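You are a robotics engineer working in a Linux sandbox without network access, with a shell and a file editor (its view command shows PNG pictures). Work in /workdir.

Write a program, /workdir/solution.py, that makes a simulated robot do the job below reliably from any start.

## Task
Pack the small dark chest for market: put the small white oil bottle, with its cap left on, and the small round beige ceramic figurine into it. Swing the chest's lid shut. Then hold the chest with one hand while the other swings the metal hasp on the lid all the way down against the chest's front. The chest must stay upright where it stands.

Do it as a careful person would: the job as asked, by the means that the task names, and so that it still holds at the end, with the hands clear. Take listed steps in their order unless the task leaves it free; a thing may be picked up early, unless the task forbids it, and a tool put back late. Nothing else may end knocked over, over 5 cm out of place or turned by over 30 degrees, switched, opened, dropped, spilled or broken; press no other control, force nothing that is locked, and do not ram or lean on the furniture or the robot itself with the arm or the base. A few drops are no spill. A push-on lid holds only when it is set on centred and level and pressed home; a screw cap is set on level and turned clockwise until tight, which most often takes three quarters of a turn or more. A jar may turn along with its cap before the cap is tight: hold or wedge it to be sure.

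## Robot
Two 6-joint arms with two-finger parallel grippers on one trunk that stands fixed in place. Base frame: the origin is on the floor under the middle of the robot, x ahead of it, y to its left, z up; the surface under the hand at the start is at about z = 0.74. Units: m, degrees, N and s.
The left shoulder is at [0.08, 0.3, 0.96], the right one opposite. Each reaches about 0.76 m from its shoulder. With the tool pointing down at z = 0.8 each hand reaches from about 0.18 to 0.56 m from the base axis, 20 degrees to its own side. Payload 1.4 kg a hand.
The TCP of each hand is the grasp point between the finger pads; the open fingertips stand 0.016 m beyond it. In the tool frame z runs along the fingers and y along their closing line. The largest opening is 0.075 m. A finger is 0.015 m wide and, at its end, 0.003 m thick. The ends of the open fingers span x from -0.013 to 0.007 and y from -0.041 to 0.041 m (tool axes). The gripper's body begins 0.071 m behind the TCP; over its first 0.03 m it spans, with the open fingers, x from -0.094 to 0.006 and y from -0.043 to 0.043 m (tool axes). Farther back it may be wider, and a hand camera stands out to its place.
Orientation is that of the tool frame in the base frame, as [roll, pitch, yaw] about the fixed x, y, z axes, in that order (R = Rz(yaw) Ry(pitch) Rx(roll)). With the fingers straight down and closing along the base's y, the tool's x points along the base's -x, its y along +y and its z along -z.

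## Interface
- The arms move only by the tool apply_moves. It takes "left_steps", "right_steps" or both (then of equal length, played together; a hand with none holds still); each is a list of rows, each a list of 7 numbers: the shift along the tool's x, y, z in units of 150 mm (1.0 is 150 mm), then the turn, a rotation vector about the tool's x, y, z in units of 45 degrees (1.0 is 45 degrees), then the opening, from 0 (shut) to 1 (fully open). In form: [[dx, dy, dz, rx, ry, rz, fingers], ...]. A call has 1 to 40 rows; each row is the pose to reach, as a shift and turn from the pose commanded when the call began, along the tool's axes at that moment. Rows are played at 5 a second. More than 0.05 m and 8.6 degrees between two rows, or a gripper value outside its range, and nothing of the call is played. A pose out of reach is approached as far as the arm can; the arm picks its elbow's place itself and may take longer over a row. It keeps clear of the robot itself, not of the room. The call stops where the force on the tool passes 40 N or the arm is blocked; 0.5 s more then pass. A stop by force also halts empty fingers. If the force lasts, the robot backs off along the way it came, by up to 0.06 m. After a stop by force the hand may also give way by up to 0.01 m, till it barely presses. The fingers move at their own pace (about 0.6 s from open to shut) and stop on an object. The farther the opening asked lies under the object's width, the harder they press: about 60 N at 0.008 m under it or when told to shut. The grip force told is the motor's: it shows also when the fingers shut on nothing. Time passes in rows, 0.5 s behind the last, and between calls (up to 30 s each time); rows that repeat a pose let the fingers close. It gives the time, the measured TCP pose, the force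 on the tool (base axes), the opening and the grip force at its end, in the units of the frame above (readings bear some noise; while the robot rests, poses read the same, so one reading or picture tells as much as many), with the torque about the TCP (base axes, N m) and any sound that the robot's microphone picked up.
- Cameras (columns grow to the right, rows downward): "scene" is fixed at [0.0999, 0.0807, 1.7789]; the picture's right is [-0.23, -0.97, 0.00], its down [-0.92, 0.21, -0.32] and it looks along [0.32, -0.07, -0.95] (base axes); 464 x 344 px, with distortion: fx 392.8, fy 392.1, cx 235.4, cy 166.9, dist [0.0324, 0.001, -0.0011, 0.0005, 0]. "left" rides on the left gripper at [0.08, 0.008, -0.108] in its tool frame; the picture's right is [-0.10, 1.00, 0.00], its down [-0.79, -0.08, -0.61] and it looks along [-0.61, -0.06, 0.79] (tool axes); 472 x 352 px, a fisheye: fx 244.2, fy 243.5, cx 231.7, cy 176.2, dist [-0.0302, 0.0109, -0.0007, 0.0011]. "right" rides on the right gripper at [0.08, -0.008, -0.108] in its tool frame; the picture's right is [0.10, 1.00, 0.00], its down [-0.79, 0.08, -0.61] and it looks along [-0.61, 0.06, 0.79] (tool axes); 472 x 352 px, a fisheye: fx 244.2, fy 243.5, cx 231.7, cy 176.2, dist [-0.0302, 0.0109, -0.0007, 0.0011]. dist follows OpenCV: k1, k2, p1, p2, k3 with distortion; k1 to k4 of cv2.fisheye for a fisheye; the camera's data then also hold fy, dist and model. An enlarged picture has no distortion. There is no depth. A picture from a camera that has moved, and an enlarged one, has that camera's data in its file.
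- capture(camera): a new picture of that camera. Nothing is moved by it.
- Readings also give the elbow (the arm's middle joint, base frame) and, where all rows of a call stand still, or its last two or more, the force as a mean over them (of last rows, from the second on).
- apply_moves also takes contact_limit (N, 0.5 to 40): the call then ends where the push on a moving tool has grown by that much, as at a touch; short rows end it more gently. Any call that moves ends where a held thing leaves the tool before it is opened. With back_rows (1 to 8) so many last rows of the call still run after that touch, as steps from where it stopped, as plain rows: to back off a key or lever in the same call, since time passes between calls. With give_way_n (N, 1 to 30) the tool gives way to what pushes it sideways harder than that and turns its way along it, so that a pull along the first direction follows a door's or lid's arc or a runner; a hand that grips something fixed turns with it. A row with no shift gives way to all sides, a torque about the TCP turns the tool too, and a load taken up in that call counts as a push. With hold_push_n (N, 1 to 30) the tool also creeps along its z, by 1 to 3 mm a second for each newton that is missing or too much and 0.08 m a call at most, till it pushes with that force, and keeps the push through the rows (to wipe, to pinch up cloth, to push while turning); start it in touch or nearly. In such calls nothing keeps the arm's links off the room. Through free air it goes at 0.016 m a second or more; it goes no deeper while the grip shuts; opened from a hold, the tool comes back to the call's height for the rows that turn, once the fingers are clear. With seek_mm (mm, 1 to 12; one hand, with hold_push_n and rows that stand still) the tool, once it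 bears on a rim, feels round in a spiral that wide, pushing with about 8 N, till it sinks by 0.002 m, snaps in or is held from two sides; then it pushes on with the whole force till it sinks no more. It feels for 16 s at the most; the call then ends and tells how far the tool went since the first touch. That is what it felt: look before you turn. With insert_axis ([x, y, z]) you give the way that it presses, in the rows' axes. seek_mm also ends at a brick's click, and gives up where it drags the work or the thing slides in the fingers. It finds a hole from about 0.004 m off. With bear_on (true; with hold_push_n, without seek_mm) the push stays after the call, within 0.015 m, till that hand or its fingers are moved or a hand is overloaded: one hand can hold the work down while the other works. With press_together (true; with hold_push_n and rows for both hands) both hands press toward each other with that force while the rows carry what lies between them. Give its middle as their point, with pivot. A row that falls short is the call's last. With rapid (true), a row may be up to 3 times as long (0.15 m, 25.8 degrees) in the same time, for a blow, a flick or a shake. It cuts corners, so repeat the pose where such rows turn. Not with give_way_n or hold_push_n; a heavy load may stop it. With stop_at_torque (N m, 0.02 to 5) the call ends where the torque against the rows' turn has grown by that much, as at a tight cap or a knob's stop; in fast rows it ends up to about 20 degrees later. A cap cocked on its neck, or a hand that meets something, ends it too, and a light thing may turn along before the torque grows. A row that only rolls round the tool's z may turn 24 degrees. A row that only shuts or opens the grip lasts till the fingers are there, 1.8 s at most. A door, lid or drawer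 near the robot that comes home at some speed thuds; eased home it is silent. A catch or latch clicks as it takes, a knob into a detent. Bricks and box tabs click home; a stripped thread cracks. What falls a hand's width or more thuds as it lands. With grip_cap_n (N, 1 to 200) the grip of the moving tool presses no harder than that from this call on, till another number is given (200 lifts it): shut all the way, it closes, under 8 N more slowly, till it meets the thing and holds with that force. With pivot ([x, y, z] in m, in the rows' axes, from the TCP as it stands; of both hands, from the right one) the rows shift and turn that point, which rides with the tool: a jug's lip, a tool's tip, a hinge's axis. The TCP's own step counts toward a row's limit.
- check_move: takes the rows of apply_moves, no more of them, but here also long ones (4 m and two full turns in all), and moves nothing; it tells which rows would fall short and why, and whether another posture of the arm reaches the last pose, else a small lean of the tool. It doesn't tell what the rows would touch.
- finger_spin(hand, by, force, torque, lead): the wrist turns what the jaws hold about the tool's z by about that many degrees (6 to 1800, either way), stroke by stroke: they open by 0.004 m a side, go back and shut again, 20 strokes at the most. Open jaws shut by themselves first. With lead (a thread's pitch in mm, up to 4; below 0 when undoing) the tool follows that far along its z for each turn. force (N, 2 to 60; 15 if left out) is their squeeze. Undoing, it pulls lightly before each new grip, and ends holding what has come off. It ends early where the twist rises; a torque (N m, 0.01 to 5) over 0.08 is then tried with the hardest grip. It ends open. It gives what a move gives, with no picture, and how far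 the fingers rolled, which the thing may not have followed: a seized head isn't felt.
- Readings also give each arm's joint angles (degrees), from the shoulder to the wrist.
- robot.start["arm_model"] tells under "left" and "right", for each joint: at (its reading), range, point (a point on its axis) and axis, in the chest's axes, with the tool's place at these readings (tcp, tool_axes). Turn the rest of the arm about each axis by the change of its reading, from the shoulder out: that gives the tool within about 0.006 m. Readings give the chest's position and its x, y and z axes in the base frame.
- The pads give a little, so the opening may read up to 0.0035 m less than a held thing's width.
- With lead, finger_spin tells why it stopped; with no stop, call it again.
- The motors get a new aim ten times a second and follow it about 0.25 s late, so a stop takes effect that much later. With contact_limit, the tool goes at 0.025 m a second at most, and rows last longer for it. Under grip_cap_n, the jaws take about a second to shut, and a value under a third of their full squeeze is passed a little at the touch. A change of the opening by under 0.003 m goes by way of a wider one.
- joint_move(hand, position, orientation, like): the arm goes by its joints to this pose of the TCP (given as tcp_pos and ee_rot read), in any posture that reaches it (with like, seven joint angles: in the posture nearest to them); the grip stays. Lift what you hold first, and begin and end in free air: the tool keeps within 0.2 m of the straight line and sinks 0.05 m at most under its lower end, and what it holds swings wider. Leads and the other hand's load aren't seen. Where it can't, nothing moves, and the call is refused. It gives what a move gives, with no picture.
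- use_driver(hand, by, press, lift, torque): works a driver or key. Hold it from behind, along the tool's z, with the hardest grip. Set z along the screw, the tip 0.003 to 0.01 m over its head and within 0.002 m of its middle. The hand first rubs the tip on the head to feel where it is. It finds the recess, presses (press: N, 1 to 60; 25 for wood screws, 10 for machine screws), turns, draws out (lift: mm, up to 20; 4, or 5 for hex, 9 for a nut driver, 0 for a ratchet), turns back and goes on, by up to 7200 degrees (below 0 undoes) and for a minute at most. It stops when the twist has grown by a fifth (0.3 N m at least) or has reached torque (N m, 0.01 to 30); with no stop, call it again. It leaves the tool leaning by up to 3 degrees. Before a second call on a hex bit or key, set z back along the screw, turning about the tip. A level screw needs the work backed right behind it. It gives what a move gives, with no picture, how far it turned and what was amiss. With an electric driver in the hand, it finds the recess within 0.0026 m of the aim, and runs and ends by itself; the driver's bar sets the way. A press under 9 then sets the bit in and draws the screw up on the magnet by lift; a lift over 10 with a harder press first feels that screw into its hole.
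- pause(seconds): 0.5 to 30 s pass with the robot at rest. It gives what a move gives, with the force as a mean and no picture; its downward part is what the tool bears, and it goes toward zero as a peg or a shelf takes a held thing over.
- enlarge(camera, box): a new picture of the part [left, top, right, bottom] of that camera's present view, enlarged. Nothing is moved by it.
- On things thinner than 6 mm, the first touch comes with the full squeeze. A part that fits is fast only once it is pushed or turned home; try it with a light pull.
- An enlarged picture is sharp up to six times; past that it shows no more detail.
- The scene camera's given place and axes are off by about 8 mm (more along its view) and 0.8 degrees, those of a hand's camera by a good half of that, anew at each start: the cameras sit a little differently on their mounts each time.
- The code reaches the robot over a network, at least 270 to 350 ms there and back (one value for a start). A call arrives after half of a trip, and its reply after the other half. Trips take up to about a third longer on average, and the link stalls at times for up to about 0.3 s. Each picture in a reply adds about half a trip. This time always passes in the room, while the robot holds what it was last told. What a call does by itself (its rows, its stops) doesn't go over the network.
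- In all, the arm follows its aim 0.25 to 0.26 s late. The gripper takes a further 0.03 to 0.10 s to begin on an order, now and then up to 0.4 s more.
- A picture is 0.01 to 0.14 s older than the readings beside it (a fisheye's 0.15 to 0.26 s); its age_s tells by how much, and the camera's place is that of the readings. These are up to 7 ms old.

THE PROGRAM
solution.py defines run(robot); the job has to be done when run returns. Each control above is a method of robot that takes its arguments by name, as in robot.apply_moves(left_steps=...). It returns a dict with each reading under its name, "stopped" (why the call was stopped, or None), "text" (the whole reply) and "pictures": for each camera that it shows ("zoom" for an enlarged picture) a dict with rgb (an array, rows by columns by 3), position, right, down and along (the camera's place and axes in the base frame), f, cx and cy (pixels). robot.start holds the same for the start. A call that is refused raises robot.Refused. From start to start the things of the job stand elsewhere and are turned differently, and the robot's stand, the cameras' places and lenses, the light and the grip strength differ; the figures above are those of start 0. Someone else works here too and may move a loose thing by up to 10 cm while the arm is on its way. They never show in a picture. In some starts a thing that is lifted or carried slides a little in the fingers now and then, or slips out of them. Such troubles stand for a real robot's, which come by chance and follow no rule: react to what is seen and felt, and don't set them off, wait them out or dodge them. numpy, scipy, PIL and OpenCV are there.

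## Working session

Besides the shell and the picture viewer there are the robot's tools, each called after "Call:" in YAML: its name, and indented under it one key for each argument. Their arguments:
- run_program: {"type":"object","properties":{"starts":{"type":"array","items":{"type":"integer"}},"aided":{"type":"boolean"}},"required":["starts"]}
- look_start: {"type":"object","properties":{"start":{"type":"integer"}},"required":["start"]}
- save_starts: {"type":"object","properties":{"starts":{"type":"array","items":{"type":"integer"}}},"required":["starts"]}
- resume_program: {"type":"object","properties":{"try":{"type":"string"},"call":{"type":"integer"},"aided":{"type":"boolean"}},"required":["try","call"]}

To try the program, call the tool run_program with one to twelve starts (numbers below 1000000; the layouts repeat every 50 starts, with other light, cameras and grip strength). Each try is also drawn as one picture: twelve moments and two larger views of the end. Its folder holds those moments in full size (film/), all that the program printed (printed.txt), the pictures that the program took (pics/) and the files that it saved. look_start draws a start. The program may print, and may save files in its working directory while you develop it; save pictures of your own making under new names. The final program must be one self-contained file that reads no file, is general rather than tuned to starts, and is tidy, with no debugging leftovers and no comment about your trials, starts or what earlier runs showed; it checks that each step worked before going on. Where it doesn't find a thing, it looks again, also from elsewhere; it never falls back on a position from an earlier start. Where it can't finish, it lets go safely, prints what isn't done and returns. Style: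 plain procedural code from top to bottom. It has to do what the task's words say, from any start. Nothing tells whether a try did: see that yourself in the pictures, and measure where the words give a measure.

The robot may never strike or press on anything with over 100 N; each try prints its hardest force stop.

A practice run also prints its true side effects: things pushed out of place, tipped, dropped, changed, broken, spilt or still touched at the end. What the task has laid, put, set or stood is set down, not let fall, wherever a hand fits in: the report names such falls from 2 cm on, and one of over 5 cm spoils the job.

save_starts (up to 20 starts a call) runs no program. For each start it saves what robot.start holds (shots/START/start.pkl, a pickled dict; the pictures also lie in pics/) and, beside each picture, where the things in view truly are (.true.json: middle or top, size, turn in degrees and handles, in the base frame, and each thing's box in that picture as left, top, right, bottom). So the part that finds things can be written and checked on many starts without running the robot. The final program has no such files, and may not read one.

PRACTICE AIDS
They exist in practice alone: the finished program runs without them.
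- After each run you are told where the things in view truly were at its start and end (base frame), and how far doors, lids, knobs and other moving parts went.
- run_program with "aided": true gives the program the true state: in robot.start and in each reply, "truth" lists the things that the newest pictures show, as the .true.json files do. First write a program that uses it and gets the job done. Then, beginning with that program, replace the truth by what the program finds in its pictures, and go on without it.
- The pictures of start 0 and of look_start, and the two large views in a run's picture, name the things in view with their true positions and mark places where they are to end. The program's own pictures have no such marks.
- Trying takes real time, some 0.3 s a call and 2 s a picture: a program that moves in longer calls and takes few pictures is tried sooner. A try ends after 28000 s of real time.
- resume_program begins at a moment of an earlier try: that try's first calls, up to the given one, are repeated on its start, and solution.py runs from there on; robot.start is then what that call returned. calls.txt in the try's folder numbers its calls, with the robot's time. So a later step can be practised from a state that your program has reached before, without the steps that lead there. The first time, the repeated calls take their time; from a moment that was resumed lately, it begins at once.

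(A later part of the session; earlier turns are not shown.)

```bash
cd /workdir && cat dev/p3*.py dev/p4*.py
```

```text
# ---------------------------------------------------------------- the arms

class Setback(Exception):
    """A step did not work out; the text says what was seen or felt."""


def joints_for(hand, pose):
    """Swing, shoulder, elbow bend, wrist pitch, wrist yaw and roll for a pose; out of reach, the elbow is straight."""
    wrist = out_of(pose, WRIST_IN_TOOL) - ARM_BASE * [1, SIDE[hand], 1]
    axes = yaw(-heading_of(wrist)) @ pose[1]
    pitch, sideways = np.degrees([np.arctan2(axes[0, 2], axes[2, 2]) % (2 * np.pi), np.arcsin(np.clip(axes[1, 2], -1, 1))])
    out = np.hypot(*wrist[:2]) - SHOULDER - LINKS[2] * np.sin(np.radians(pitch))
    up = wrist[2] - LINKS[2] * np.cos(np.radians(pitch))
    bend = np.arccos(np.clip((out ** 2 + up ** 2 - LINKS[0] ** 2 - LINKS[1] ** 2) / (2 * LINKS[0] * LINKS[1]), -1, 1))
    shoulder, bend = np.degrees([np.arctan2(out, up) - np.arctan2(LINKS[1] * np.sin(bend), LINKS[0] + LINKS[1] * np.cos(bend)), bend])
    roll = heading_of(turn([sideways, 0, 0]) @ turn([0, -pitch, 0]) @ axes[:, 0])
    return np.array([heading_of(wrist), shoulder, bend, pitch - shoulder - bend, sideways, roll])


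def pose_for(hand, joints):
    pitches = np.cumsum(joints[1:4])
    reach = [SHOULDER + np.sin(np.radians(pitches)) @ LINKS, 0, np.cos(np.radians(pitches)) @ LINKS]
    axes = yaw(joints[0]) @ turn([0, pitches[2], 0]) @ turn([-joints[4], 0, 0]) @ yaw(joints[5])
    return ARM_BASE * [1, SIDE[hand], 1] + yaw(joints[0]) @ reach - axes @ WRIST_IN_TOOL, axes


def wrist_points(hand, pose):
    """Points on the motor that stands out from the wrist when the tool is at this pose."""
    motor = [(-out, 0.032 * np.cos(a), 0.032 * np.sin(a)) for out in np.linspace(0.035, 0.095, 5) for a in np.radians(range(0, 360, 20))]
    return out_of(pose, WRIST_IN_TOOL + motor @ yaw(joints_for(hand, pose)[5]))


def read_pose(reading, hand):
    return np.array(reading[hand + "_tcp_pos"], float), Rotation.from_euler("xyz", reading[hand + "_ee_rot"], degrees=True).as_matrix()


def true_pose(rig, hand):
    """The hand's reading, corrected by how far off its camera last found it."""
    (position, axes), (shift, swing) = read_pose(rig.reading, hand), rig.drift[hand]
    return position + shift, axes @ swing


def as_read(rig, hand, pose):
    """What the hand will read when it truly is at this pose."""
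    shift, swing = rig.drift[hand]
    return pose[0] - shift, pose[1] @ swing.T


def strain(rig, hand, pose):
    """A cost that grows as a pose stretches the arm or brings a joint near its limit or the hand's camera near the robot's body."""
    pose = as_read(rig, hand, pose)
    joints, camera = joints_for(hand, pose), out_of(pose, CAMERA_IN_TOOL)
    body = 500 * max(camera[0] - BODY_FRONT, camera[2] - BODY_TOP)
    room = np.array([*np.minimum(joints - LOWEST, HIGHEST - joints), joints[2] - LEAST_BEND, body])
    return 0.08 * np.exp(-room / 6).sum() + (room.min() < 0)


def shortfall(rig, hand, pose):
    """How far from a pose the limits of the joints leave the hand."""
    pose = as_read(rig, hand, pose)
    return apart(pose, pose_for(hand, np.clip(joints_for(hand, pose), LOWEST, HIGHEST)))[0]


def within_reach(rig, hand, pose, pivot=(0, 0, 0)):
    """The pose, with the fingers raised or lowered about a point of the tool as far as the arm needs to reach it."""
    leans, axis = range(-60, 51, 3), unit(np.cross(pose[0] - ARM_BASE * [1, SIDE[hand], 1], UP))
    poses = [turned(pose, lean * axis, out_of(pose, pivot)) for lean in leans]
    return poses[np.argmin([strain(rig, hand, leaning) + 0.002 * abs(lean) for lean, leaning in zip(leans, poses)])]


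def in_steps(paths, step, angle):
    """Paths of equal length, cut alike into steps no longer than given, without their first poses."""
    steps = {hand: [] for hand in paths}
    for legs in zip(*(zip(path, path[1:]) for path in paths.values())):
        count = max(1, int(np.ceil(max(max(np.divide(apart(*leg), (step, angle))) for leg in legs))))
        for hand, (start, end) in zip(paths, legs):
            swing = turn_of(start[1].T @ end[1])
            steps[hand] += [(start[0] + part * (end[0] - start[0]), start[1] @ turn(part * swing)) for part in np.arange(1, count + 1) / count]
    return steps


def against_friction(rig, hand, poses):
    """Commands for these poses, with each joint led ahead by what it trails in the direction in which it turns."""
    joints = joints_for(hand, read_pose(rig.reading, hand))
    lead = np.clip(joints_for(hand, rig.command[hand]) - joints, -TRAIL - 1, TRAIL + 1)
    commands = [rig.command[hand]]
    for pose in poses:
        before, joints = joints, np.clip(joints_for(hand, as_read(rig, hand, pose)), LOWEST, HIGHEST)
        lead = np.clip(lead + 3 * (joints - before), np.minimum(lead, -TRAIL), np.maximum(lead, TRAIL))
        commands.append(pose_for(hand, joints + lead))
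    return commands


def play(rig, commands, **options):
    """Send commands, one per row; a move that is stopped or falls short is a setback."""
    had = {hand: rig.command[hand] for hand in commands}
    rows = {hand + "_steps": [[*shift / 0.15, *turn_of(axes) / 45, rig.opening[hand] / FULL_OPENING]
                              for shift, axes in (seen_from(had[hand], pose) for pose in poses)] for hand, poses in commands.items()}
    rig.reading = rig.robot.apply_moves(**{name: np.array(steps).tolist() for name, steps in rows.items()}, **options)
    trouble = rig.reading["stopped"]
    for hand, poses in commands.items():
        reached = read_pose(rig.reading, hand)
        fell_short = f"{hand} hand out of reach" in rig.reading["text"] and apart(reached, poses[-1])[0] > 0.012
        rig.command[hand] = reached if rig.reading["stopped"] or fell_short else poses[-1]
        if fell_short:
            trouble = f"the {hand} hand does not reach that far"
    if trouble:
        if "left the tool" in trouble:
            rig.load = None
        raise Setback(f"a move ended early: {trouble}")


def move(rig, paths, step=FAST):
    """Move one hand or both along straight legs, by about step in each row; where the arm needs it, the fingers lean."""
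    poses = in_steps({hand: [true_pose(rig, hand)] + path for hand, path in paths.items()}, step, 220 * step)
    poses = {hand: [pose if shortfall(rig, hand, pose) < 0.006 else within_reach(rig, hand, pose) for pose in poses[hand]] for hand in paths}
    commands = in_steps({hand: against_friction(rig, hand, poses[hand]) for hand in paths}, 0.048, 8.4)
    for first in range(0, len(next(iter(commands.values()))), 38):
        play(rig, {hand: part + part[-1:] for hand in paths for part in [commands[hand][first:first + 38]]})


def go(rig, hand, path, step=FAST, tolerance=0.004):
    """Move one hand, then make up for what it is still short of the last pose."""
    move(rig, {hand: path}, step)
    for _ in range(3):
        distance, angle = apart(true_pose(rig, hand), path[-1])
        if distance < tolerance and angle < 600 * tolerance:
            break
        move(rig, {hand: path[-1:]}, SLOW)
    note('go', hand, (true_pose(rig, hand)[0] - path[-1][0]) * 1000, apart(true_pose(rig, hand), path[-1])[1], _)  # DEV


def set_fingers(rig, hand, opening, **options):
    rig.opening[hand] = min(opening, FULL_OPENING)
    play(rig, {hand: [rig.command[hand]] * 6}, **options)
    return rig.reading[hand + "_opening"]


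def off_shoulder(hand, pose):
    """The pose, moved outwards where it comes too near the arm's own shoulder."""
    away = (pose[0] - ARM_BASE * [1, SIDE[hand], 1]) * [1, 1, 0]
    return shifted(pose, unit(away) * max(SHOULDER_ROOM - np.linalg.norm(away), 0))


def route(rig, hand, goal, height):
    """A way to the goal that rises to this height and, where it comes near the chest, keeps in front of the open lid."""
    start = true_pose(rig, hand)
    ends = np.maximum(into(rig.chest, [start[0], goal[0]]), [-9, -9, height])
    in_front = np.clip(ends, [-9, -0.17, 0], [-0.03, 0.17, 9])
    needed = (ends[:, 0] > -0.03) & (np.ptp(in_front[:, 1]) > 0.03)
    points = out_of(rig.chest, [ends[0], *in_front[needed], ends[1]])
    parts = np.append(0, np.cumsum(np.linalg.norm(np.diff(points, axis=0), axis=1) + 1e-6))
    way = [(point, start[1] @ turn(part / parts[-1] * turn_of(start[1].T @ goal[1]))) for point, part in zip(points, parts)]
    return [within_reach(rig, hand, off_shoulder(hand, pose)) for pose in way[:1] + in_steps({hand: way}, 0.06, 20)[hand]] + [goal]


def rest_pose(hand):
    """Out of the scene camera's view, high over the table."""
    return np.array([0.22, 0.52 * SIDE[hand], TABLE + 0.22]), aim(45 * SIDE[hand], 20)


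def rest(rig, hand):
    if apart(true_pose(rig, hand), rest_pose(hand))[0] > 0.05:
        move(rig, {hand: route(rig, hand, rest_pose(hand), 0.22)})


# ---------------------------------------------------------------- looking

def as_truly_taken(rig, camera, picture, reading):
    """A picture whose camera was placed by this reading, with that camera put where it now truly is."""
    if camera == "scene":
        return taken_from(picture, chain(rig.mount[camera], camera_frame(picture)))
    in_tool = chain(rig.mount[camera], seen_from(read_pose(reading, camera), camera_frame(picture)))
    return taken_from(picture, chain(true_pose(rig, camera), in_tool))


def whole_view(rig, camera):
    return as_truly_taken(rig, camera, rig.robot.capture(camera=camera)["pictures"][camera], rig.reading)


def close_view(rig, camera, centre, radius):
    lens = as_truly_taken(rig, camera, rig.robot.start["pictures"][camera], rig.robot.start)
    size = np.array(lens["rgb"].shape[1::-1])
    half = min(lens["f"] * np.arctan2(radius, np.linalg.norm(centre - lens["position"])), size[1] / 2 - 1)
    middle = np.clip(project(lens, centre), half, size - half)
    box = [int(edge) for edge in (*(middle - half), *(middle + half))]
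    return as_truly_taken(rig, camera, rig.robot.enlarge(camera=camera, box=box)["pictures"]["zoom"], rig.reading)


def behind_hand(rig, camera, picture, also=()):
    """What a hand itself hides from its camera."""
    if camera == "scene":
        return cover(picture, [], 0)
    opening = rig.reading[camera + "_opening"]
    parts = [finger_points(opening, 1), finger_points(opening, -1), palm_points(), *also]
    return cover(picture, [out_of(true_pose(rig, camera), part) for part in parts], 0.8)


def calibrate(rig, hand):
    """Find how the hand's camera sits on its mount from where it sees the open fingers against the table."""
    side, best = SIDE[hand], 0.0
    outline = finger_outline(FULL_OPENING)
    for place in (None, (-0.02, 0.24 * side, 0.22), (0.0, 0.3 * side, 0.2), (-0.04, 0.17 * side, 0.22)):
        if place is None:
            picture, tool = rig.robot.start["pictures"][hand], read_pose(rig.robot.start, hand)
        else:
            view = within_reach(rig, hand, chain(rig.chest, (np.array(place), aim(10 * side, 5))))
            move(rig, {hand: route(rig, hand, view, 0.22)})
            picture, tool = rig.robot.capture(camera=hand)["pictures"][hand], read_pose(rig.reading, hand)
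        image = lightness(picture)
        _, pose, _ = search(picture, image, lambda eye: outline, [tool], 24, 2)[0]
        pose = shifted(tool, out_of(pose, [0, 0, -0.02]) - out_of(tool, [0, 0, -0.02]))
        for reach in (10, 4):
            pose, share, _ = fit(picture, image, lambda eye: outline, pose, tool, picture["position"], 0.005, 0.4, reach)
        note('mount', hand, seen_from(pose, tool)[0] * 1000, share)  # DEV
        if share > best:
            best, rig.mount[hand] = share, seen_from(pose, tool)
        if best > 0.88:
            break
    rest(rig, hand)
    if best < 0.6:
        raise Setback(f"the {hand} camera does not make out its fingers")


def find_chest(rig):
    """Locate the chest and its lid with the scene camera: near where it was last seen, else anywhere in front of the robot.

    The chest stands level on the table, so how far it seems not to is put down to the camera's mount.
    """
    def best_fit(picture, guesses, lids, span, stride):
        image, fits = lightness(picture), []
        for lid in lids:
            outline = partial(chest_outline, lid=lid)
            for _, pose, guess in search(picture, image, outline, guesses, span, stride)[:4]:
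                pose = stood_like(picture, pose, guess, [0, 0, 0.1])
                fits.append((*fit(picture, image, outline, pose, pose, pose[0], (0.02, 0.02, 0.015), (0.8, 0.8, 10), 2 * stride), lid))
        note('lids', [(f[3], f[1], f[2]) for f in fits[::len(fits) // len(lids)]])  # DEV
        pose, share, _, lid = max(fits, key=lambda result: result[1] * result[2] * (1.15 if result[3] == rig.lid else 1))
        return pose, (np.array([*pose[0][:2], TABLE]), yaw(heading_of(pose[1][:, 0]))), share, lid

    for attempt in range(3):
        guess = rig.chest
        if guess is None or attempt:
            picture = whole_view(rig, "scene")
            guesses = [(np.array([x, y, TABLE]), yaw(angle)) for x in (0.38, 0.58) for y in (-0.2, 0.0, 0.2) for angle in range(-60, 61, 10)]
            guess = best_fit(picture, guesses, {rig.lid, LID_OPEN}, int(0.12 * picture["f"]), 2)[1]
        picture = close_view(rig, "scene", out_of(guess, [0.02, 0, 0.1]), 0.15)
        seen, level, share, lid = best_fit(picture, [guess], (LID_OPEN, 90, 80, 70, 0), 24, 4)
        note('scene chest', level[0] * 1000, heading_of(level[1][:, 0]), share, lid)  # DEV
        if share > 0.62:
            rig.chest, rig.lid, rig.mount["scene"] = level, lid, chain(level, seen_from(seen, rig.mount["scene"]))
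            return
    raise Setback("the chest is not to be seen")


def hasp_looks_down(rig):
    """Whether no other angle of the hasp on the shut lid fits the scene camera's picture better than flat against the front."""
    picture = close_view(rig, "scene", out_of(rig.chest, [-DEPTH - 0.01, 0, 0.125]), 0.06)
    image, angles = lightness(picture), np.arange(0, HASP_OPEN + 1, 1.5)
    found = [search(picture, np.dstack([image, -image]), hasp_outline, [chain(rig.chest, hasp_frame(0, angle))], 2, 2) for angle in angles]
    scores = np.array([best[0][0] if best else 0.0 for best in found])
    note('hasp', 'scene', angles[np.argmax(scores)], np.array(scores[:12]), max(scores[12:]))  # DEV
    show(picture, hasp_outline, found[np.argmax(scores)][0][1], None)  # DEV
    return scores[angles < HASP_DOWN].max() > scores.max() - 0.3


def sight_chest(rig, hand):
    """Correct the hand's readings by where its camera sees the chest. Tells whether it did see it."""
    tool = true_pose(rig, hand)
    outside = abs(into(rig.chest, out_of(tool, CAMERA_IN_TOOL)) - RIM / 2 * UP) - [DEPTH, WIDTH, RIM / 2]
    if np.linalg.norm(np.maximum(outside, 0)) < NEAREST_VIEW:
        return False
    outline, picture = partial(chest_outline, lid=rig.lid), whole_view(rig, hand)
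    load = [out_of(rig.load.pose, part) for part in thing_parts(rig.load.thing)] if rig.load and rig.load.hand == hand else []
    image, hidden, eye = lightness(picture), behind_hand(rig, hand, picture, load), picture["position"]
    guesses = [turned(rig.chest, roll * unit(rig.chest[0] + 0.1 * UP - eye), eye) for roll in (-4, 0, 4)]
    poses = [rig.chest] + [pose for _, pose, _ in search(picture, image, outline, guesses, 66, 3, hidden)]
    fits = [fit(picture, image, outline, pose, rig.chest, tool[0], 0.012, 4, 8, hidden) for pose in poses]
    pose, share, hits = max(fits, key=lambda result: result[1] * result[2])
    tool, read = chain(rig.chest, seen_from(pose, tool)), read_pose(rig.reading, hand)
    distance, angle = apart(read, tool)
    note('sight chest', hand, (tool[0] - true_pose(rig, hand)[0]) * 1000, turn_of(tool[1] @ true_pose(rig, hand)[1].T), share, hits)  # DEV
    show(picture, outline, pose, hidden)  # DEV
    if share < 0.4 + np.dot(apart(true_pose(rig, hand), tool), (2, 0.012)) or hits < 22 or distance > 0.08 or angle > 20:
        return False
    rig.drift[hand] = tool[0] - read[0], read[1].T @ tool[1]
    return True


def must_sight_chest(rig, hand):
    """Sight the chest, if need be from further back and with the camera looking lower."""
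    tool = true_pose(rig, hand)
    for back in (0.0, 0.03, 0.06):
        if back:
            move(rig, {hand: [within_reach(rig, hand, chain(tool, (-back * UP, turn([0, 300 * back, 0]))))]}, CARRY)
        if sight_chest(rig, hand):
            return
    raise Setback(f"the {hand} camera does not see the chest where it should be")


def settle(rig, hand, pose, step=CARRY, tolerance=0.004):
    """Go to a pose near the chest, and correct it for as long as the hand's camera finds the hand well off."""
    for _ in range(3):
        go(rig, hand, [pose], step, tolerance)
        sight_chest(rig, hand)
        if apart(true_pose(rig, hand), pose)[0] < tolerance + 0.003:
            return


def sight_thing(rig, camera, thing, guesses, leeway, depth_spread, turn_spread, inside=False, least_share=0.48):
    """The thing's pose in a close view, within about leeway of one of the guesses, or None if it is not there.

    Inside the chest, only what shows through its opening counts.
    """
    outline, middle = partial(thing_outline, thing=thing), [0, 0, thing.height / 2]
    centre = np.mean([out_of(guess, middle) for guess in guesses], 0)
    picture = close_view(rig, camera, centre, 0.055 + leeway)
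    image, hidden = contrasts(picture, thing), behind_hand(rig, camera, picture)
    if inside:
        rim = [(x, y, RIM) for x in np.linspace(-1, 1, 5) * (DEPTH - WALL - 0.002) for y in np.linspace(-1, 1, 5) * (WIDTH - WALL - 0.002)]
        hidden |= ~cover(picture, [out_of(rig.chest, rim)], 0)
    span = int(leeway * picture["f"] / np.linalg.norm(centre - picture["position"]))
    fits = []
    for _, pose, guess in [(0, guesses[0], guesses[0])] + search(picture, image, outline, guesses, span, 3, hidden)[:4]:
        for reach in (12, 5):
            pose, share, hits = fit(picture, image, outline, pose, guess, out_of(guess, middle), (leeway, leeway, depth_spread), turn_spread, reach, hidden)
        fits.append((pose, share, hits))
    pose, share, hits = max(fits, key=lambda result: result[1] * result[2])
    note('sight', thing.name, camera, (pose[0] * 1000, pose[1][:, 2]), share, hits, 'inside' if inside else '')  # DEV
    show(picture, outline, pose, hidden)  # DEV
    return pose if share > least_share and hits > 18 else None


def above_table(thing, pose):
    """The shift by which a thing at this pose would hover over the table."""
    return (out_of(pose, np.vstack(thing_parts(thing)))[:, 2].min() - TABLE) * UP


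def resting_poses(thing, mark_at):
    """The ways in which the thing can rest, upright first; mark_at tells where its coloured mark is if that is at a given height."""
    lying = [yaw(angle) @ turn([0, tilt, 0]) for tilt in thing.lying for angle in range(0, 360, 20)]
    poses = [(TABLE * UP - thing.mark[1] * axes[:, 2], axes) for axes in [np.eye(3)] + lying]
    return [shifted(pose, mark_at(-above_table(thing, pose)[2]) - TABLE * UP) for pose in poses]


def is_upright(pose):
    return pose[1][2, 2] > 0.7


def at_rest(thing, pose):
    """The pose, turned about the place of the grip until the thing stands upright or lies with its own x pointing down."""
    tilt = min(thing.lying, key=lambda tilt: abs(np.cos(np.radians(tilt)) - pose[1][2, 2]))
    axes = np.eye(3) if is_upright(pose) else yaw(heading_of(pose[1][:, 2])) @ turn([0, tilt, 0])
    return out_of(pose, thing.grip_height * UP) - thing.grip_height * axes[:, 2], axes


def is_inside(rig, pose):
    return bool(np.all(abs(into(rig.chest, pose[0])[:2]) < [DEPTH, WIDTH]))


def look_inside(rig, camera, thing):
    """The thing's pose in the open chest as one camera sees it, or None."""
    guesses = resting_poses(thing, lambda height: out_of(rig.chest, [0, 0, FLOOR + height]))
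    pose = sight_thing(rig, camera, thing, guesses[:1], 0.05, 0.003, 3, inside=True)
    return pose or sight_thing(rig, camera, thing, guesses[1:], 0.05, 0.005, (5, 5, 8), inside=True)


def look_for(rig, camera, thing):
    """The thing's pose on the table as one camera sees it, or None."""
    picture = whole_view(rig, camera)
    distance = picture["position"][2] - TABLE - thing.mark[1]
    checked = 0
    for pixel in spots(unlike(picture, thing), thing.mark[0] * picture["f"] / distance):
        guesses = resting_poses(thing, lambda height: at_height(picture, sight_line(picture, pixel), TABLE + height))
        if 0.2 < guesses[0][0][0] < 0.8 and apart(guesses[0], rig.chest)[0] < 0.45 and not is_inside(rig, guesses[0]) and checked < 6:
            checked += 1
            pose = sight_thing(rig, camera, thing, guesses, 0.02, 0.012, (1, 1, 8), least_share=0.55)
            if pose:
                return shifted(pose, -above_table(thing, pose))
    return None


def find_thing(rig, thing):
    """Look for the thing with the scene camera, then with the hands' cameras from a few places; once lifted, it may be in the chest."""
    def look(camera):
        return (thing.name in rig.lifted and look_inside(rig, camera, thing)) or look_for(rig, camera, thing)

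    pose = look("scene")
    for hand, place, heading in [(hand, (x, y * side, 0.22), -turn_in * side) for x, y, turn_in in ((-0.1, 0.17, 0), (-0.01, 0.0, 80), (0.0, 0.26, 0))
                                 for hand, side in SIDE.items()]:
        if pose:
            break
        view = within_reach(rig, hand, chain(rig.chest, (np.array(place), aim(heading, 0))))
        if strain(rig, hand, view) < 0.5:
            move(rig, {hand: route(rig, hand, view, 0.22)})
            sight_chest(rig, hand)
            pose = look(hand)
            rest(rig, hand)
    if not pose:
        raise Setback(f"the {thing.name} is not to be seen")
    pose = pose if is_inside(rig, pose) else at_rest(thing, pose)
    rig.seen[thing.name] = thing, pose
    rig.first_seen.setdefault(thing.name, pose[0])
    return pose
```

```bash
cd /workdir && cat dev/p5*.py dev/p6*.py
```

```text
# ---------------------------------------------------------------- choosing grips and places

def overlap(rig, points, margin, apart_from):
    """How far sets of points (in the chest's frame) would have to rise to clear the table, the open chest and the other thing.

    Whatever stands there is taken as wider by the margin.
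    """
    x, y, z = np.moveaxis(points, -1, 0)
    beside = abs(y) < WIDTH + margin
    hollow = (abs(x) < DEPTH - WALL - margin) & (abs(y) < WIDTH - WALL - margin)
    height = np.where(hollow, FLOOR, RIM * (beside & (abs(x) < DEPTH + margin)))
    lid = RIM + (x - DEPTH + margin) / np.tan(np.radians(LID_OPEN - 90))
    hasp = np.interp(x + margin, [0.077, 0.105], [0.249, 0.278])
    lid = np.minimum(lid, np.where(abs(y) < HASP_HALF_WIDTH + margin, hasp, 0.24))
    height = np.where(beside & (x > DEPTH - margin) & (x < 0.115 + margin), lid, height)
    for thing, pose in rig.seen.values():
        if thing is not apart_from:
            pose = seen_from(rig.chest, pose)
            radii, levels = np.vstack(thing.rings).T
            for level in np.linspace(0.015, thing.height, 6):
                centre, radius = out_of(pose, [0, 0, level]), np.interp(level - 0.007, levels, radii)
                near = np.hypot(x - centre[0], y - centre[1]) < radius + margin
                height = np.where(near, np.maximum(height, centre[2] + radius * np.hypot(*pose[1][:2, 2])), height)
    return (height - z).max(-1)


def hand_points(opening):
    camera = [(x, y, z) for x in (0.065, 0.1) for y in (-0.025, 0.025) for z in (-0.095, -0.135)]
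    return np.vstack([finger_points(opening, 1), finger_points(opening, -1), palm_points(), camera])


def plan_release(rig, hand, thing, held, opening):
    """The tool's pose in which a thing held like this comes nearest to standing on the chest's floor, with a cost.

    The thing goes to its own spot, unless something is in the way there.
    """
    body = out_of(held, np.vstack(thing_parts(thing))[::2])
    points = np.vstack([hand_points(opening + RELEASE), body])
    upright = turn(turn_between(aim(0, 30) @ held[1][:, 2], UP)) @ aim(0, 30)
    shifts = np.array([(x, y, 0) for x in np.arange(-0.016, 0.009, 0.004) for y in np.arange(-0.004, 0.009, 0.004)])
    best = np.inf, None
    for spot, extra in ((thing.spot, 0), (thing.spot * [1, -1.3], 0.04)):
        for heading, lean in product((0, -5, 5, -10, 10, *range(20, 91, 14), *range(-20, -91, -14)), (0, -4, 4, -8, 8, -12, 12)):
            axes = yaw(heading) @ turn([0, -lean, 0]) @ upright
            middle = axes @ out_of(held, [0, 0, thing.height / 2])
            position = np.array([*spot - middle[:2], FLOOR - (body @ axes.T)[:, 2].min()])
            way_in = [chain(rig.chest, (position + height * UP, axes)) for height in (0.01, 0.08)]
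            cost = extra + 0.0006 * abs(lean) + strain(rig, hand, way_in[0]) + 0.3 * strain(rig, hand, way_in[1])
            if cost < best[0]:
                wrist = into(rig.chest, wrist_points(hand, chain(rig.chest, (position, axes))))
                placed = np.vstack([out_of((position, axes), points), wrist]) + shifts[:, None]
                falls = [np.maximum(overlap(rig, placed, margin, thing), 0) for margin in (0.0025, 0.006)]
                costs = cost + 0.7 * falls[0] + 0.3 * falls[1] + 0.3 * np.linalg.norm(shifts, axis=1)
                choice = costs.argmin()
                if costs[choice] < best[0]:
                    best = costs[choice], chain(rig.chest, (position + shifts[choice] + falls[0][choice] * UP, axes))
    return best


def crowding(rig, hand, pose, points, thing):
    """A cost for how close the wrist and these points of the tool come to the table, the chest or the other thing."""
    placed = into(rig.chest, np.vstack([out_of(pose, points), wrist_points(hand, pose)]))
    return sum(cost * (overlap(rig, placed, margin, thing) > 0) for margin, cost in ((0.004, 0.5), (0.012, 0.02), (0.025, 0.005)))


def outward(hand, point):
    return heading_of(point - ARM_BASE * [1, SIDE[hand], 1])


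def plan_set_down(rig, hand, thing, held, near):
    """The tool's pose in which a thing held like this stands on the table, near a point or where it first stood, with a cost.

    Where the hand cannot stand it up, it is laid crosswise to the arm: from there it can.
    """
    body = out_of(held, np.vstack(thing_parts(thing))[::2])
    points = np.vstack([hand_points(thing.grip_width + CLEARANCE), body])
    slant = np.degrees(np.arctan2(-held[1][0, 2], -held[1][2, 2]))
    spots = [near[:2] + shift for shift in ((0, 0), (0.02, 0.045), (0.02, -0.045))] + [rig.first_seen[thing.name][:2]]
    best = np.inf, None
    for lean, spot, swing in product((0, 8, thing.most_lean, thing.lying[0]), spots, range(-105, 106, 15)):
        cost = 0.1 * np.linalg.norm(spot - near[:2]) + (0.001 * lean + 0.00005 * abs(swing) if lean < 45 else 0.15 + 0.001 * abs(abs(swing) - 90))
        if cost < best[0]:
            axes = aim(outward(hand, np.append(spot, 0)) + swing, slant - lean * np.sign(slant))
            middle = axes @ out_of(held, [0, 0, thing.height / 2])
            pose = np.array([*spot - middle[:2], TABLE - (body @ axes.T)[:, 2].min()]), axes
            cost += strain(rig, hand, pose)
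            if cost < best[0]:
                best = min(best, (cost + crowding(rig, hand, shifted(pose, 0.002 * UP), points, thing), pose), key=lambda option: option[0])
    return best


def grip_on(thing, place, heading, tilt):
    """The tool's pose for a grip, given in the thing's frame; on a lying thing it is raised for the fingertips to clear the table."""
    axes = place[1] @ aim(heading, tilt)
    grip = out_of(place, [0, 0, thing.grip_height]) - axes @ PADS, axes
    lowest = (out_of(grip, hand_points(thing.grip_width + CLEARANCE)) - above_table(thing, place))[:, 2].min()
    return shifted(grip, np.clip(TABLE + 0.003 - lowest, 0, 0.008) * UP)


def plan_grip(rig, thing, place, hands):
    """The hand and the pose with which the thing is best picked up: to go into the chest if it stands, else to be stood up.

    A hand that keeps missing it gives way to the other.
    """
    points = hand_points(thing.grip_width + CLEARANCE)
    middle, hover = out_of(place, [0, 0, thing.height / 2]), above_table(thing, place)
    options = []
    for hand, tilt in product(hands, range(25, 56, 5) if is_upright(place) else (62, 70, 78, 86, 100, 115, 130, -50, -60, -70, -85)):
        if is_upright(place):
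            later, _ = plan_release(rig, hand, thing, seen_from(grip_on(thing, place, 0, tilt), place), thing.grip_width)
            headings = [(outward(hand, middle) + swing, 0.00005 * abs(swing)) for swing in range(-75, 76, 15)]
        else:
            later, _ = plan_set_down(rig, hand, thing, seen_from(grip_on(thing, place, 180 * (tilt < 0), tilt), place), middle)
            headings = [(180 * (tilt < 0) + lean, 0.001 * abs(lean)) for lean in range(-24, 25, 8)]
        for heading, cost in headings:
            grip = grip_on(thing, place, heading, tilt)
            cost += later + strain(rig, hand, grip) + crowding(rig, hand, shifted(grip, -hover), points, thing)
            if cost < 0.5:
                options.append((cost + 0.005 * rig.misses[hand] ** 3, hand, grip))
    if not options:
        raise Setback(f"no hand can get at the {thing.name}")
    cost, hand, grip = min(options, key=lambda option: option[0])  # DEV
    note('plan grip', thing.name, hand, cost, joints_for(hand, grip), heading_of(grip[1][:, 2]), np.degrees(np.arccos(-grip[1][2, 2])))  # DEV
    return min(options, key=lambda option: option[0])[1:]


def easiest(rig, hand, path_for, headings, tilts):
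    """Of the paths for these headings (turned towards the other arm) and tilts, the one that suits the arm best; earlier ones are preferred."""
    options = []
    for rank, heading in enumerate(headings):
        for order, tilt in enumerate(tilts):
            path = [chain(rig.chest, pose) for pose in path_for(SIDE[hand], aim(-SIDE[hand] * heading, tilt))]
            options.append((max(strain(rig, hand, pose) for pose in path) + 0.004 * (rank + order), path))
    return min(options, key=lambda option: option[0])


def pushing_lid(side, axes):
    """Shut fingers reach behind the lid's side edge and push it over."""
    points = [out_of(lid_frame(angle), [-0.075, WIDTH * side, 0.036]) for angle in LID_ANGLES]
    points[0] = points[0] + [0.028, 0, 0]
    return [(point - axes @ [0, 0, -0.012], axes) for point in points]


def lowering_lid(side, axes):
    """Shut fingers, laid flat under the raised hasp, go ahead of the pushed lid, take its weight and let it down."""
    axes = axes @ yaw(-90 * side)
    angles = [*np.minimum(LID_ANGLES - 9, 70), *range(40, -11, -5)]
    points = [out_of(hasp_frame(angle, HASP_OPEN), [0.002, 0, -0.038]) for angle in angles]
    return [(point - axes @ [-0.017, -0.005 * side, 0.004], axes) for point in points + [points[-1] + [0, 0.06 * side, 0]]]


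def holding_chest(side, axes):
    """Open fingers over the chest's top back corner: one lies against the back wall, the other on the lid."""
    axes = min((axes @ yaw(roll) for roll in range(-90, 91, 2)), key=lambda rolled: abs(rolled[:, 0] @ unit(np.array([-0.038, 0, 0.065]))))
    fingers = sorted((finger_points(FULL_OPENING, finger) @ axes.T for finger in (1, -1)), key=lambda points: points[:, 2].mean())
    position = np.array([DEPTH, side * (WIDTH - 0.025), RIM]) - fingers[0][np.argmin(side * fingers[0][:, 1])]
    along, above = np.array(LID_SECTION).T
    for _ in range(2):
        lower, upper = (points[abs(points[:, 1]) < WIDTH] for points in (fingers[0] + position, fingers[1] + position))
        position[0] += DEPTH - lower[:, 0].min()
        position[2] += (RIM + 0.001 + np.interp(DEPTH - upper[:, 0], along, above) - upper[:, 2]).max()
    return [(position + shift, axes) for shift in ([0.025, 0.06 * side, 0.025], [0.02, 0, 0.02], [-0.002, 0, 0], [-0.003, 0, -0.015])]


def swinging_hasp(side, axes):
    """Shut fingers come down on the hasp's end, lead it most of the way round its pivot and draw back out of its slot."""
    points = [out_of(hasp_frame(0, angle), [-0.003, 0, -0.038]) for angle in range(125, 34, -15)]
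    points = [points[0] + 0.035 * UP, *points, points[-1] + [-0.012, 0, 0.018], points[-1] + [-0.04, 0, 0.02]]
    return [(point - axes @ TIP, axes) for point in points]


def pressing_hasp(side, axes):
    """The fingers' slanted edge takes the hasp's lip the rest of the way, against the chest's front."""
    *lips, home = (out_of(hasp_frame(0, angle), [-HASP_LIP, 0, -HASP_LENGTH]) for angle in (45, 30, 15, 0))
    return [(point - axes @ [-0.017, 0, 0.004], axes) for point in (home + [-0.047, 0, 0.006], *lips, home)]


def plan_closing(rig, front, back):
    """The cost and the paths for shutting the lid and the hasp with one hand in front of the chest and the other at its back."""
    plans = {"push": easiest(rig, back, pushing_lid, (65, 75, 55, 45), (70, 80, 60, 90, 50)),
             "hold": easiest(rig, back, holding_chest, (70, 80, 60, 50, 40), (80, 90, 70, 60)),
             "lower": easiest(rig, front, lowering_lid, (48, 56, 40, 64), (85, 77, 70)),
             "swing": easiest(rig, front, swinging_hasp, (35, 25, 45, 55, 65), (58, 50, 66, 42)),
             "press": easiest(rig, front, pressing_hasp, (35, 25, 45, 55, 65), (55, 62, 70, 50))}
    return SimpleNamespace(cost=sum(cost for cost, _ in plans.values()), front=front, back=back,
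                           costs={name: round(float(cost), 3) for name, (cost, _) in plans.items()},  # DEV
                           **{name: path for name, (_, path) in plans.items()})


# ---------------------------------------------------------------- the job

def get_ready(rig):
    """Clear the scene camera's view, find the chest, learn how the hands' cameras sit and find the two things."""
    move(rig, {hand: [shifted(true_pose(rig, hand), (TABLE + 0.2 - true_pose(rig, hand)[0][2]) * UP), rest_pose(hand)] for hand in SIDE})
    find_chest(rig)
    for hand in SIDE:
        calibrate(rig, hand)
    for thing in (BOTTLE, FIGURINE):
        find_thing(rig, thing)


def pick_up(rig, thing, place):
    hand, grip = plan_grip(rig, thing, place, SIDE)
    rig.opening[hand] = thing.grip_width + CLEARANCE
    rig.misses[hand] += 1
    move(rig, {hand: route(rig, hand, within_reach(rig, hand, shifted(grip, 0.1 * UP)), 0.2)})
    sight_chest(rig, hand)
    mark = out_of(place, thing.mark[1] * UP)
    guesses = [pose for pose in resting_poses(thing, lambda height: [*mark[:2], TABLE + height]) if apart(pose, place)[1] < 35]
    place = sight_thing(rig, hand, thing, [shifted(pose, height * UP) for height in (0, -0.025, 0.025) for pose in guesses], 0.045, 0.008, (2, 2, 8))
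    if place is None:
        raise Setback(f"the {thing.name} is no longer where it was seen")
    hover = above_table(thing, place)
    rig.drift[hand] = shifted(rig.drift[hand], -hover)
    place = at_rest(thing, shifted(place, -hover))
    rig.seen[thing.name] = thing, place
    _, grip = plan_grip(rig, thing, place, [hand])
    for height in (0.035, 0.0):
        go(rig, hand, [shifted(grip, height * UP)], CARRY)
        seen = sight_thing(rig, hand, thing, [place], 0.015, 0.006, 2)
        if seen is None:
            raise Setback(f"the {thing.name} is no longer where it was seen")
        grip, place = shifted(grip, out_of(seen, [0, 0, thing.grip_height]) - out_of(place, [0, 0, thing.grip_height])), seen
    go(rig, hand, [grip], SLOW, 0.002)
    held = seen_from(true_pose(rig, hand), place)
    width = set_fingers(rig, hand, 0.0, grip_cap_n=GRIP_FORCE)
    note('gripped', width, held[0] * 1000, held[1][:, 2])  # DEV
    if abs(width - thing.grip_width) > 0.009:
        set_fingers(rig, hand, thing.grip_width + CLEARANCE)
        raise Setback(f"the fingers closed to {1000 * width:.0f} mm, which does not fit the {thing.name}")
    rig.load = SimpleNamespace(hand=hand, thing=thing, pose=shifted(held, [0, -out_of(held, [0, 0, thing.grip_height])[1], 0]))
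    rig.lifted.add(thing.name)
    move(rig, {hand: [shifted(grip, 0.03 * UP)]}, SLOW)
    check_load(rig)
    rig.misses = dict.fromkeys(SIDE, 0)


def check_load(rig):
    """Make sure that the fingers still hold their thing, and see how it now sits in them."""
    load = rig.load
    if rig.reading[load.hand + "_opening"] < 0.004:
        rig.load = None
        raise Setback(f"the {load.thing.name} has slipped out of the fingers")
    tool = true_pose(rig, load.hand)
    seen = sight_thing(rig, load.hand, load.thing, [chain(tool, load.pose)], 0.008, 0.006, 2.5)
    if seen is not None:
        note('held', (seen_from(tool, seen)[0] - load.pose[0]) * 1000, seen_from(tool, seen)[1][:, 2], rig.reading[load.hand + "_opening"])  # DEV
        load.pose = seen_from(tool, seen)


def let_go(rig, opening):
    """Open the fingers and take the hand straight up and away."""
    load, tool = rig.load, true_pose(rig, rig.load.hand)
    rig.seen[load.thing.name], rig.load = (load.thing, chain(tool, load.pose)), None
    note('letgo', load.thing.name)  # DEV
    set_fingers(rig, load.hand, opening)
    move(rig, {load.hand: [shifted(tool, 0.1 * UP)]}, 0.01)
    sight_chest(rig, load.hand)  # DEV
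    rest(rig, load.hand)


def set_down(rig):
    """Put the held thing back on the table, upright if the hand can."""
    hand, thing = rig.load.hand, rig.load.thing
    near = out_of(rig.seen[thing.name][1], thing.height / 2 * UP)
    _, release = plan_set_down(rig, hand, thing, rig.load.pose, near)
    height = 0.11 if apart(true_pose(rig, hand), release)[0] < 0.11 else 0.24
    move(rig, {hand: route(rig, hand, shifted(release, 0.03 * UP), height)}, CARRY)
    sight_chest(rig, hand)
    check_load(rig)
    cost, release = plan_set_down(rig, hand, thing, rig.load.pose, near)  # DEV
    note('set down', cost, chain(release, rig.load.pose)[0] * 1000, chain(release, rig.load.pose)[1][:, 2], joints_for(hand, release))  # DEV
    _, release = plan_set_down(rig, hand, thing, rig.load.pose, near)
    go(rig, hand, route(rig, hand, shifted(release, 0.02 * UP), true_pose(rig, hand)[0][2] - TABLE), 0.01)
    go(rig, hand, [shifted(release, -0.003 * UP)], 0.003)
    let_go(rig, thing.grip_width + CLEARANCE)


def put_in(rig):
    hand, thing = rig.load.hand, rig.load.thing
    width = rig.reading[hand + "_opening"]
    _, release = plan_release(rig, hand, thing, rig.load.pose, width)
    base = chain(release, rig.load.pose)[0][2] - TABLE
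    above = within_reach(rig, hand, shifted(release, (RIM + 0.045 - base) * UP), rig.load.pose[0])
    move(rig, {hand: route(rig, hand, above, above[0][2] - TABLE)}, CARRY)
    must_sight_chest(rig, hand)
    settle(rig, hand, within_reach(rig, hand, shifted(release, (RIM + 0.03 - base) * UP), rig.load.pose[0]), 0.01)
    check_load(rig)
    _, release = plan_release(rig, hand, thing, rig.load.pose, width)
    note('release', into(rig.chest, chain(release, rig.load.pose)[0]) * 1000, heading_of(release[1][:, 2]), np.degrees(np.arccos(-release[1][2, 2])))  # DEV
    for height in (RIM + 0.012 - base, 0.08):
        settle(rig, hand, within_reach(rig, hand, shifted(release, height * UP), rig.load.pose[0]), 0.01, 0.003)
    for height in (0.04, 0.012):
        go(rig, hand, [shifted(release, height * UP)], 0.01, 0.003)
        sight_chest(rig, hand)
    go(rig, hand, [release], SLOW, 0.003)
    sight_chest(rig, hand)  # DEV
    let_go(rig, rig.reading[hand + "_opening"] + RELEASE)


def pack(rig, thing):
    """Go on until the thing is seen in the chest; one that has fallen over is stood up first."""
    for _ in range(5):
        if rig.load is None:
            find_chest(rig)
            place = find_thing(rig, thing)
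            if is_inside(rig, place):
                return
            pick_up(rig, thing, place)
        if is_upright(rig.seen[thing.name][1]):
            put_in(rig)
        else:
            set_down(rig)
    raise Setback(f"the {thing.name} is not in the chest")


def choose_roles(rig):
    plan = min((plan_closing(rig, *hands) for hands in (("right", "left"), ("left", "right"))), key=lambda plan: plan.cost)
    note('roles', plan.front, plan.costs)  # DEV
    return plan


def along_chest(rig, pose, shift):
    return shifted(pose, rig.chest[1] @ shift)


def shut_lid(rig):
    find_chest(rig)
    if rig.lid == 0:
        return
    plan = choose_roles(rig)
    front, back = plan.front, plan.back
    for hand, first, shifts in ((back, plan.push[0], ([0.01, 0.1 * SIDE[back], 0.02], [0.01, 0.04 * SIDE[back], 0.0])),
                                (front, plan.lower[0], ([-0.06, 0.03 * SIDE[front], 0.0],))):
        rig.opening[hand] = 0.0
        for shift in shifts:
            staging = within_reach(rig, hand, along_chest(rig, first, shift))
            move(rig, {hand: route(rig, hand, staging, 0.2) if shift is shifts[0] else [staging]})
            must_sight_chest(rig, hand)
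        go(rig, hand, [first], CARRY)
    move(rig, {back: plan.push[1:], front: plan.lower[1:len(plan.push)]}, SLOW)
    move(rig, {back: [along_chest(rig, plan.push[-1], [0.02, 0.1 * SIDE[back], 0.02])]})
    move(rig, {front: plan.lower[len(plan.push):-5]}, SLOW)
    move(rig, {front: plan.lower[-5:-2]}, CREEP)
    move(rig, {front: plan.lower[-2:]}, CARRY)
    for hand in SIDE:
        rest(rig, hand)
    find_chest(rig)
    if rig.lid:
        raise Setback("the lid is still open")


def bear_on(rig, hand, pose, direction, depths, give):
    """Move on from a pose step by step, until the chest is felt to hold the hand back by give."""
    for depth in depths:
        move(rig, {hand: [shifted(pose, depth * direction)]}, SLOW)
        note('bear', hand, depth * 1000, (true_pose(rig, hand)[0] - pose[0] - depth * direction) * 1000, np.array(rig.reading[hand + "_wrist_force"]))  # DEV
        if depth - (true_pose(rig, hand)[0] - pose[0]) @ direction > give:
            return True
    return False


def swing_hasp(rig):
    find_chest(rig)
    rig.opening = dict.fromkeys(SIDE, 0.0)
    plan = choose_roles(rig)
    front, back = plan.front, plan.back
    rig.opening[back] = FULL_OPENING
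    move(rig, {back: route(rig, back, plan.hold[0], 0.22)})
    must_sight_chest(rig, back)
    settle(rig, back, plan.hold[1])
    move(rig, {front: route(rig, front, within_reach(rig, front, along_chest(rig, plan.swing[0], [-0.03, 0, 0])), 0.22)})
    must_sight_chest(rig, front)
    settle(rig, front, plan.swing[0])
    go(rig, back, plan.hold[2:3], SLOW)
    if not bear_on(rig, back, plan.hold[3], -UP, (0.0, 0.008, 0.016, 0.024), 0.01):
        raise Setback(f"the {back} hand does not come to bear on the chest")
    set_fingers(rig, back, HOLD_OPENING, grip_cap_n=HOLD_FORCE)
    note('squeeze', rig.reading[back + "_opening"], rig.reading[back + "_finger_force"], (true_pose(rig, back)[0] - plan.hold[3][0]) * 1000, np.array(rig.reading[back + "_wrist_force"]))  # DEV
    halt('held')  # DEV
    move(rig, {front: plan.swing[1:-2]}, SLOW)
    halt('swung')  # DEV
    move(rig, {front: plan.swing[-2:]}, SLOW)
    go(rig, front, plan.press[:1], CARRY)
    sight_chest(rig, front)
    move(rig, {front: plan.press[:-1]}, 0.004)
    bear_on(rig, front, plan.press[-1], rig.chest[1][:, 0], np.arange(-0.003, 0.01, 0.002), 0.003 + 0.001 * rig.misses[front])
    rig.misses[front] += 1
    halt('pressed')  # DEV
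    move(rig, {front: plan.press[:1]}, CARRY)
    set_fingers(rig, back, FULL_OPENING)
    move(rig, {back: plan.hold[1::-1]}, CARRY)
    for hand in SIDE:
        rest(rig, hand)
    find_chest(rig)
    if not hasp_looks_down(rig):
        raise Setback("the hasp still stands off the chest's front")


def back_off(rig):
    """After a setback, take the hands up and out of the way; one that carries something stays high near the chest."""
    for hand in SIDE:
        tool = true_pose(rig, hand)
        if rig.load and rig.load.hand == hand:
            move(rig, {hand: [within_reach(rig, hand, shifted(tool, (TABLE + 0.25 - tool[0][2]) * UP))]}, CARRY)
        elif rig.chest is not None:
            if tool[1][2, 2] > -0.6 and strain(rig, hand, chain(tool, (-0.04 * UP, np.eye(3)))) < 0.5:
                move(rig, {hand: [chain(tool, (-0.04 * UP, np.eye(3)))]}, CARRY)
            rest(rig, hand)


def give_up(rig):
    """Set down whatever is held and take the hands away."""
    for step in (back_off, set_down, back_off):
        try:
            if rig.load or step is back_off:
                step(rig)
        except (Setback, rig.robot.Refused) as setback:
            print(f"letting go: {setback}")


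def run(robot):
    robot = watched(robot)  # DEV
    rig = SimpleNamespace(robot=robot, reading=robot.start, chest=None, lid=LID_OPEN, seen={}, first_seen={}, lifted=set(), load=None,
                          command={hand: read_pose(robot.start, hand) for hand in SIDE},
                          opening=dict.fromkeys(SIDE, FULL_OPENING), misses=dict.fromkeys(SIDE, 0),
                          drift={hand: (np.zeros(3), np.eye(3)) for hand in SIDE},
                          mount={camera: (np.zeros(3), np.eye(3)) for camera in (*SIDE, "scene")})
    robot.rig = rig  # DEV
    steps = [("finding the things", get_ready, ()), ("packing the bottle", pack, (BOTTLE,)), ("packing the figurine", pack, (FIGURINE,)),
             ("shutting the lid", shut_lid, ()), ("swinging the hasp down", swing_hasp, ())]
    for number, (name, step, arguments) in enumerate(steps):
        note('=====', name)  # DEV
        for attempt in range(ATTEMPTS):
            try:
                if attempt:
                    back_off(rig)
                step(rig, *arguments)
                break
            except (Setback, robot.Refused) as setback:
                print(f"{name}: {setback}")
                note('!!!!!', name, str(setback))  # DEV
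        else:
            give_up(rig)
            print("Not done:", ", ".join(name for name, _, _ in steps[number:]))
            return
    print("Done.")
```

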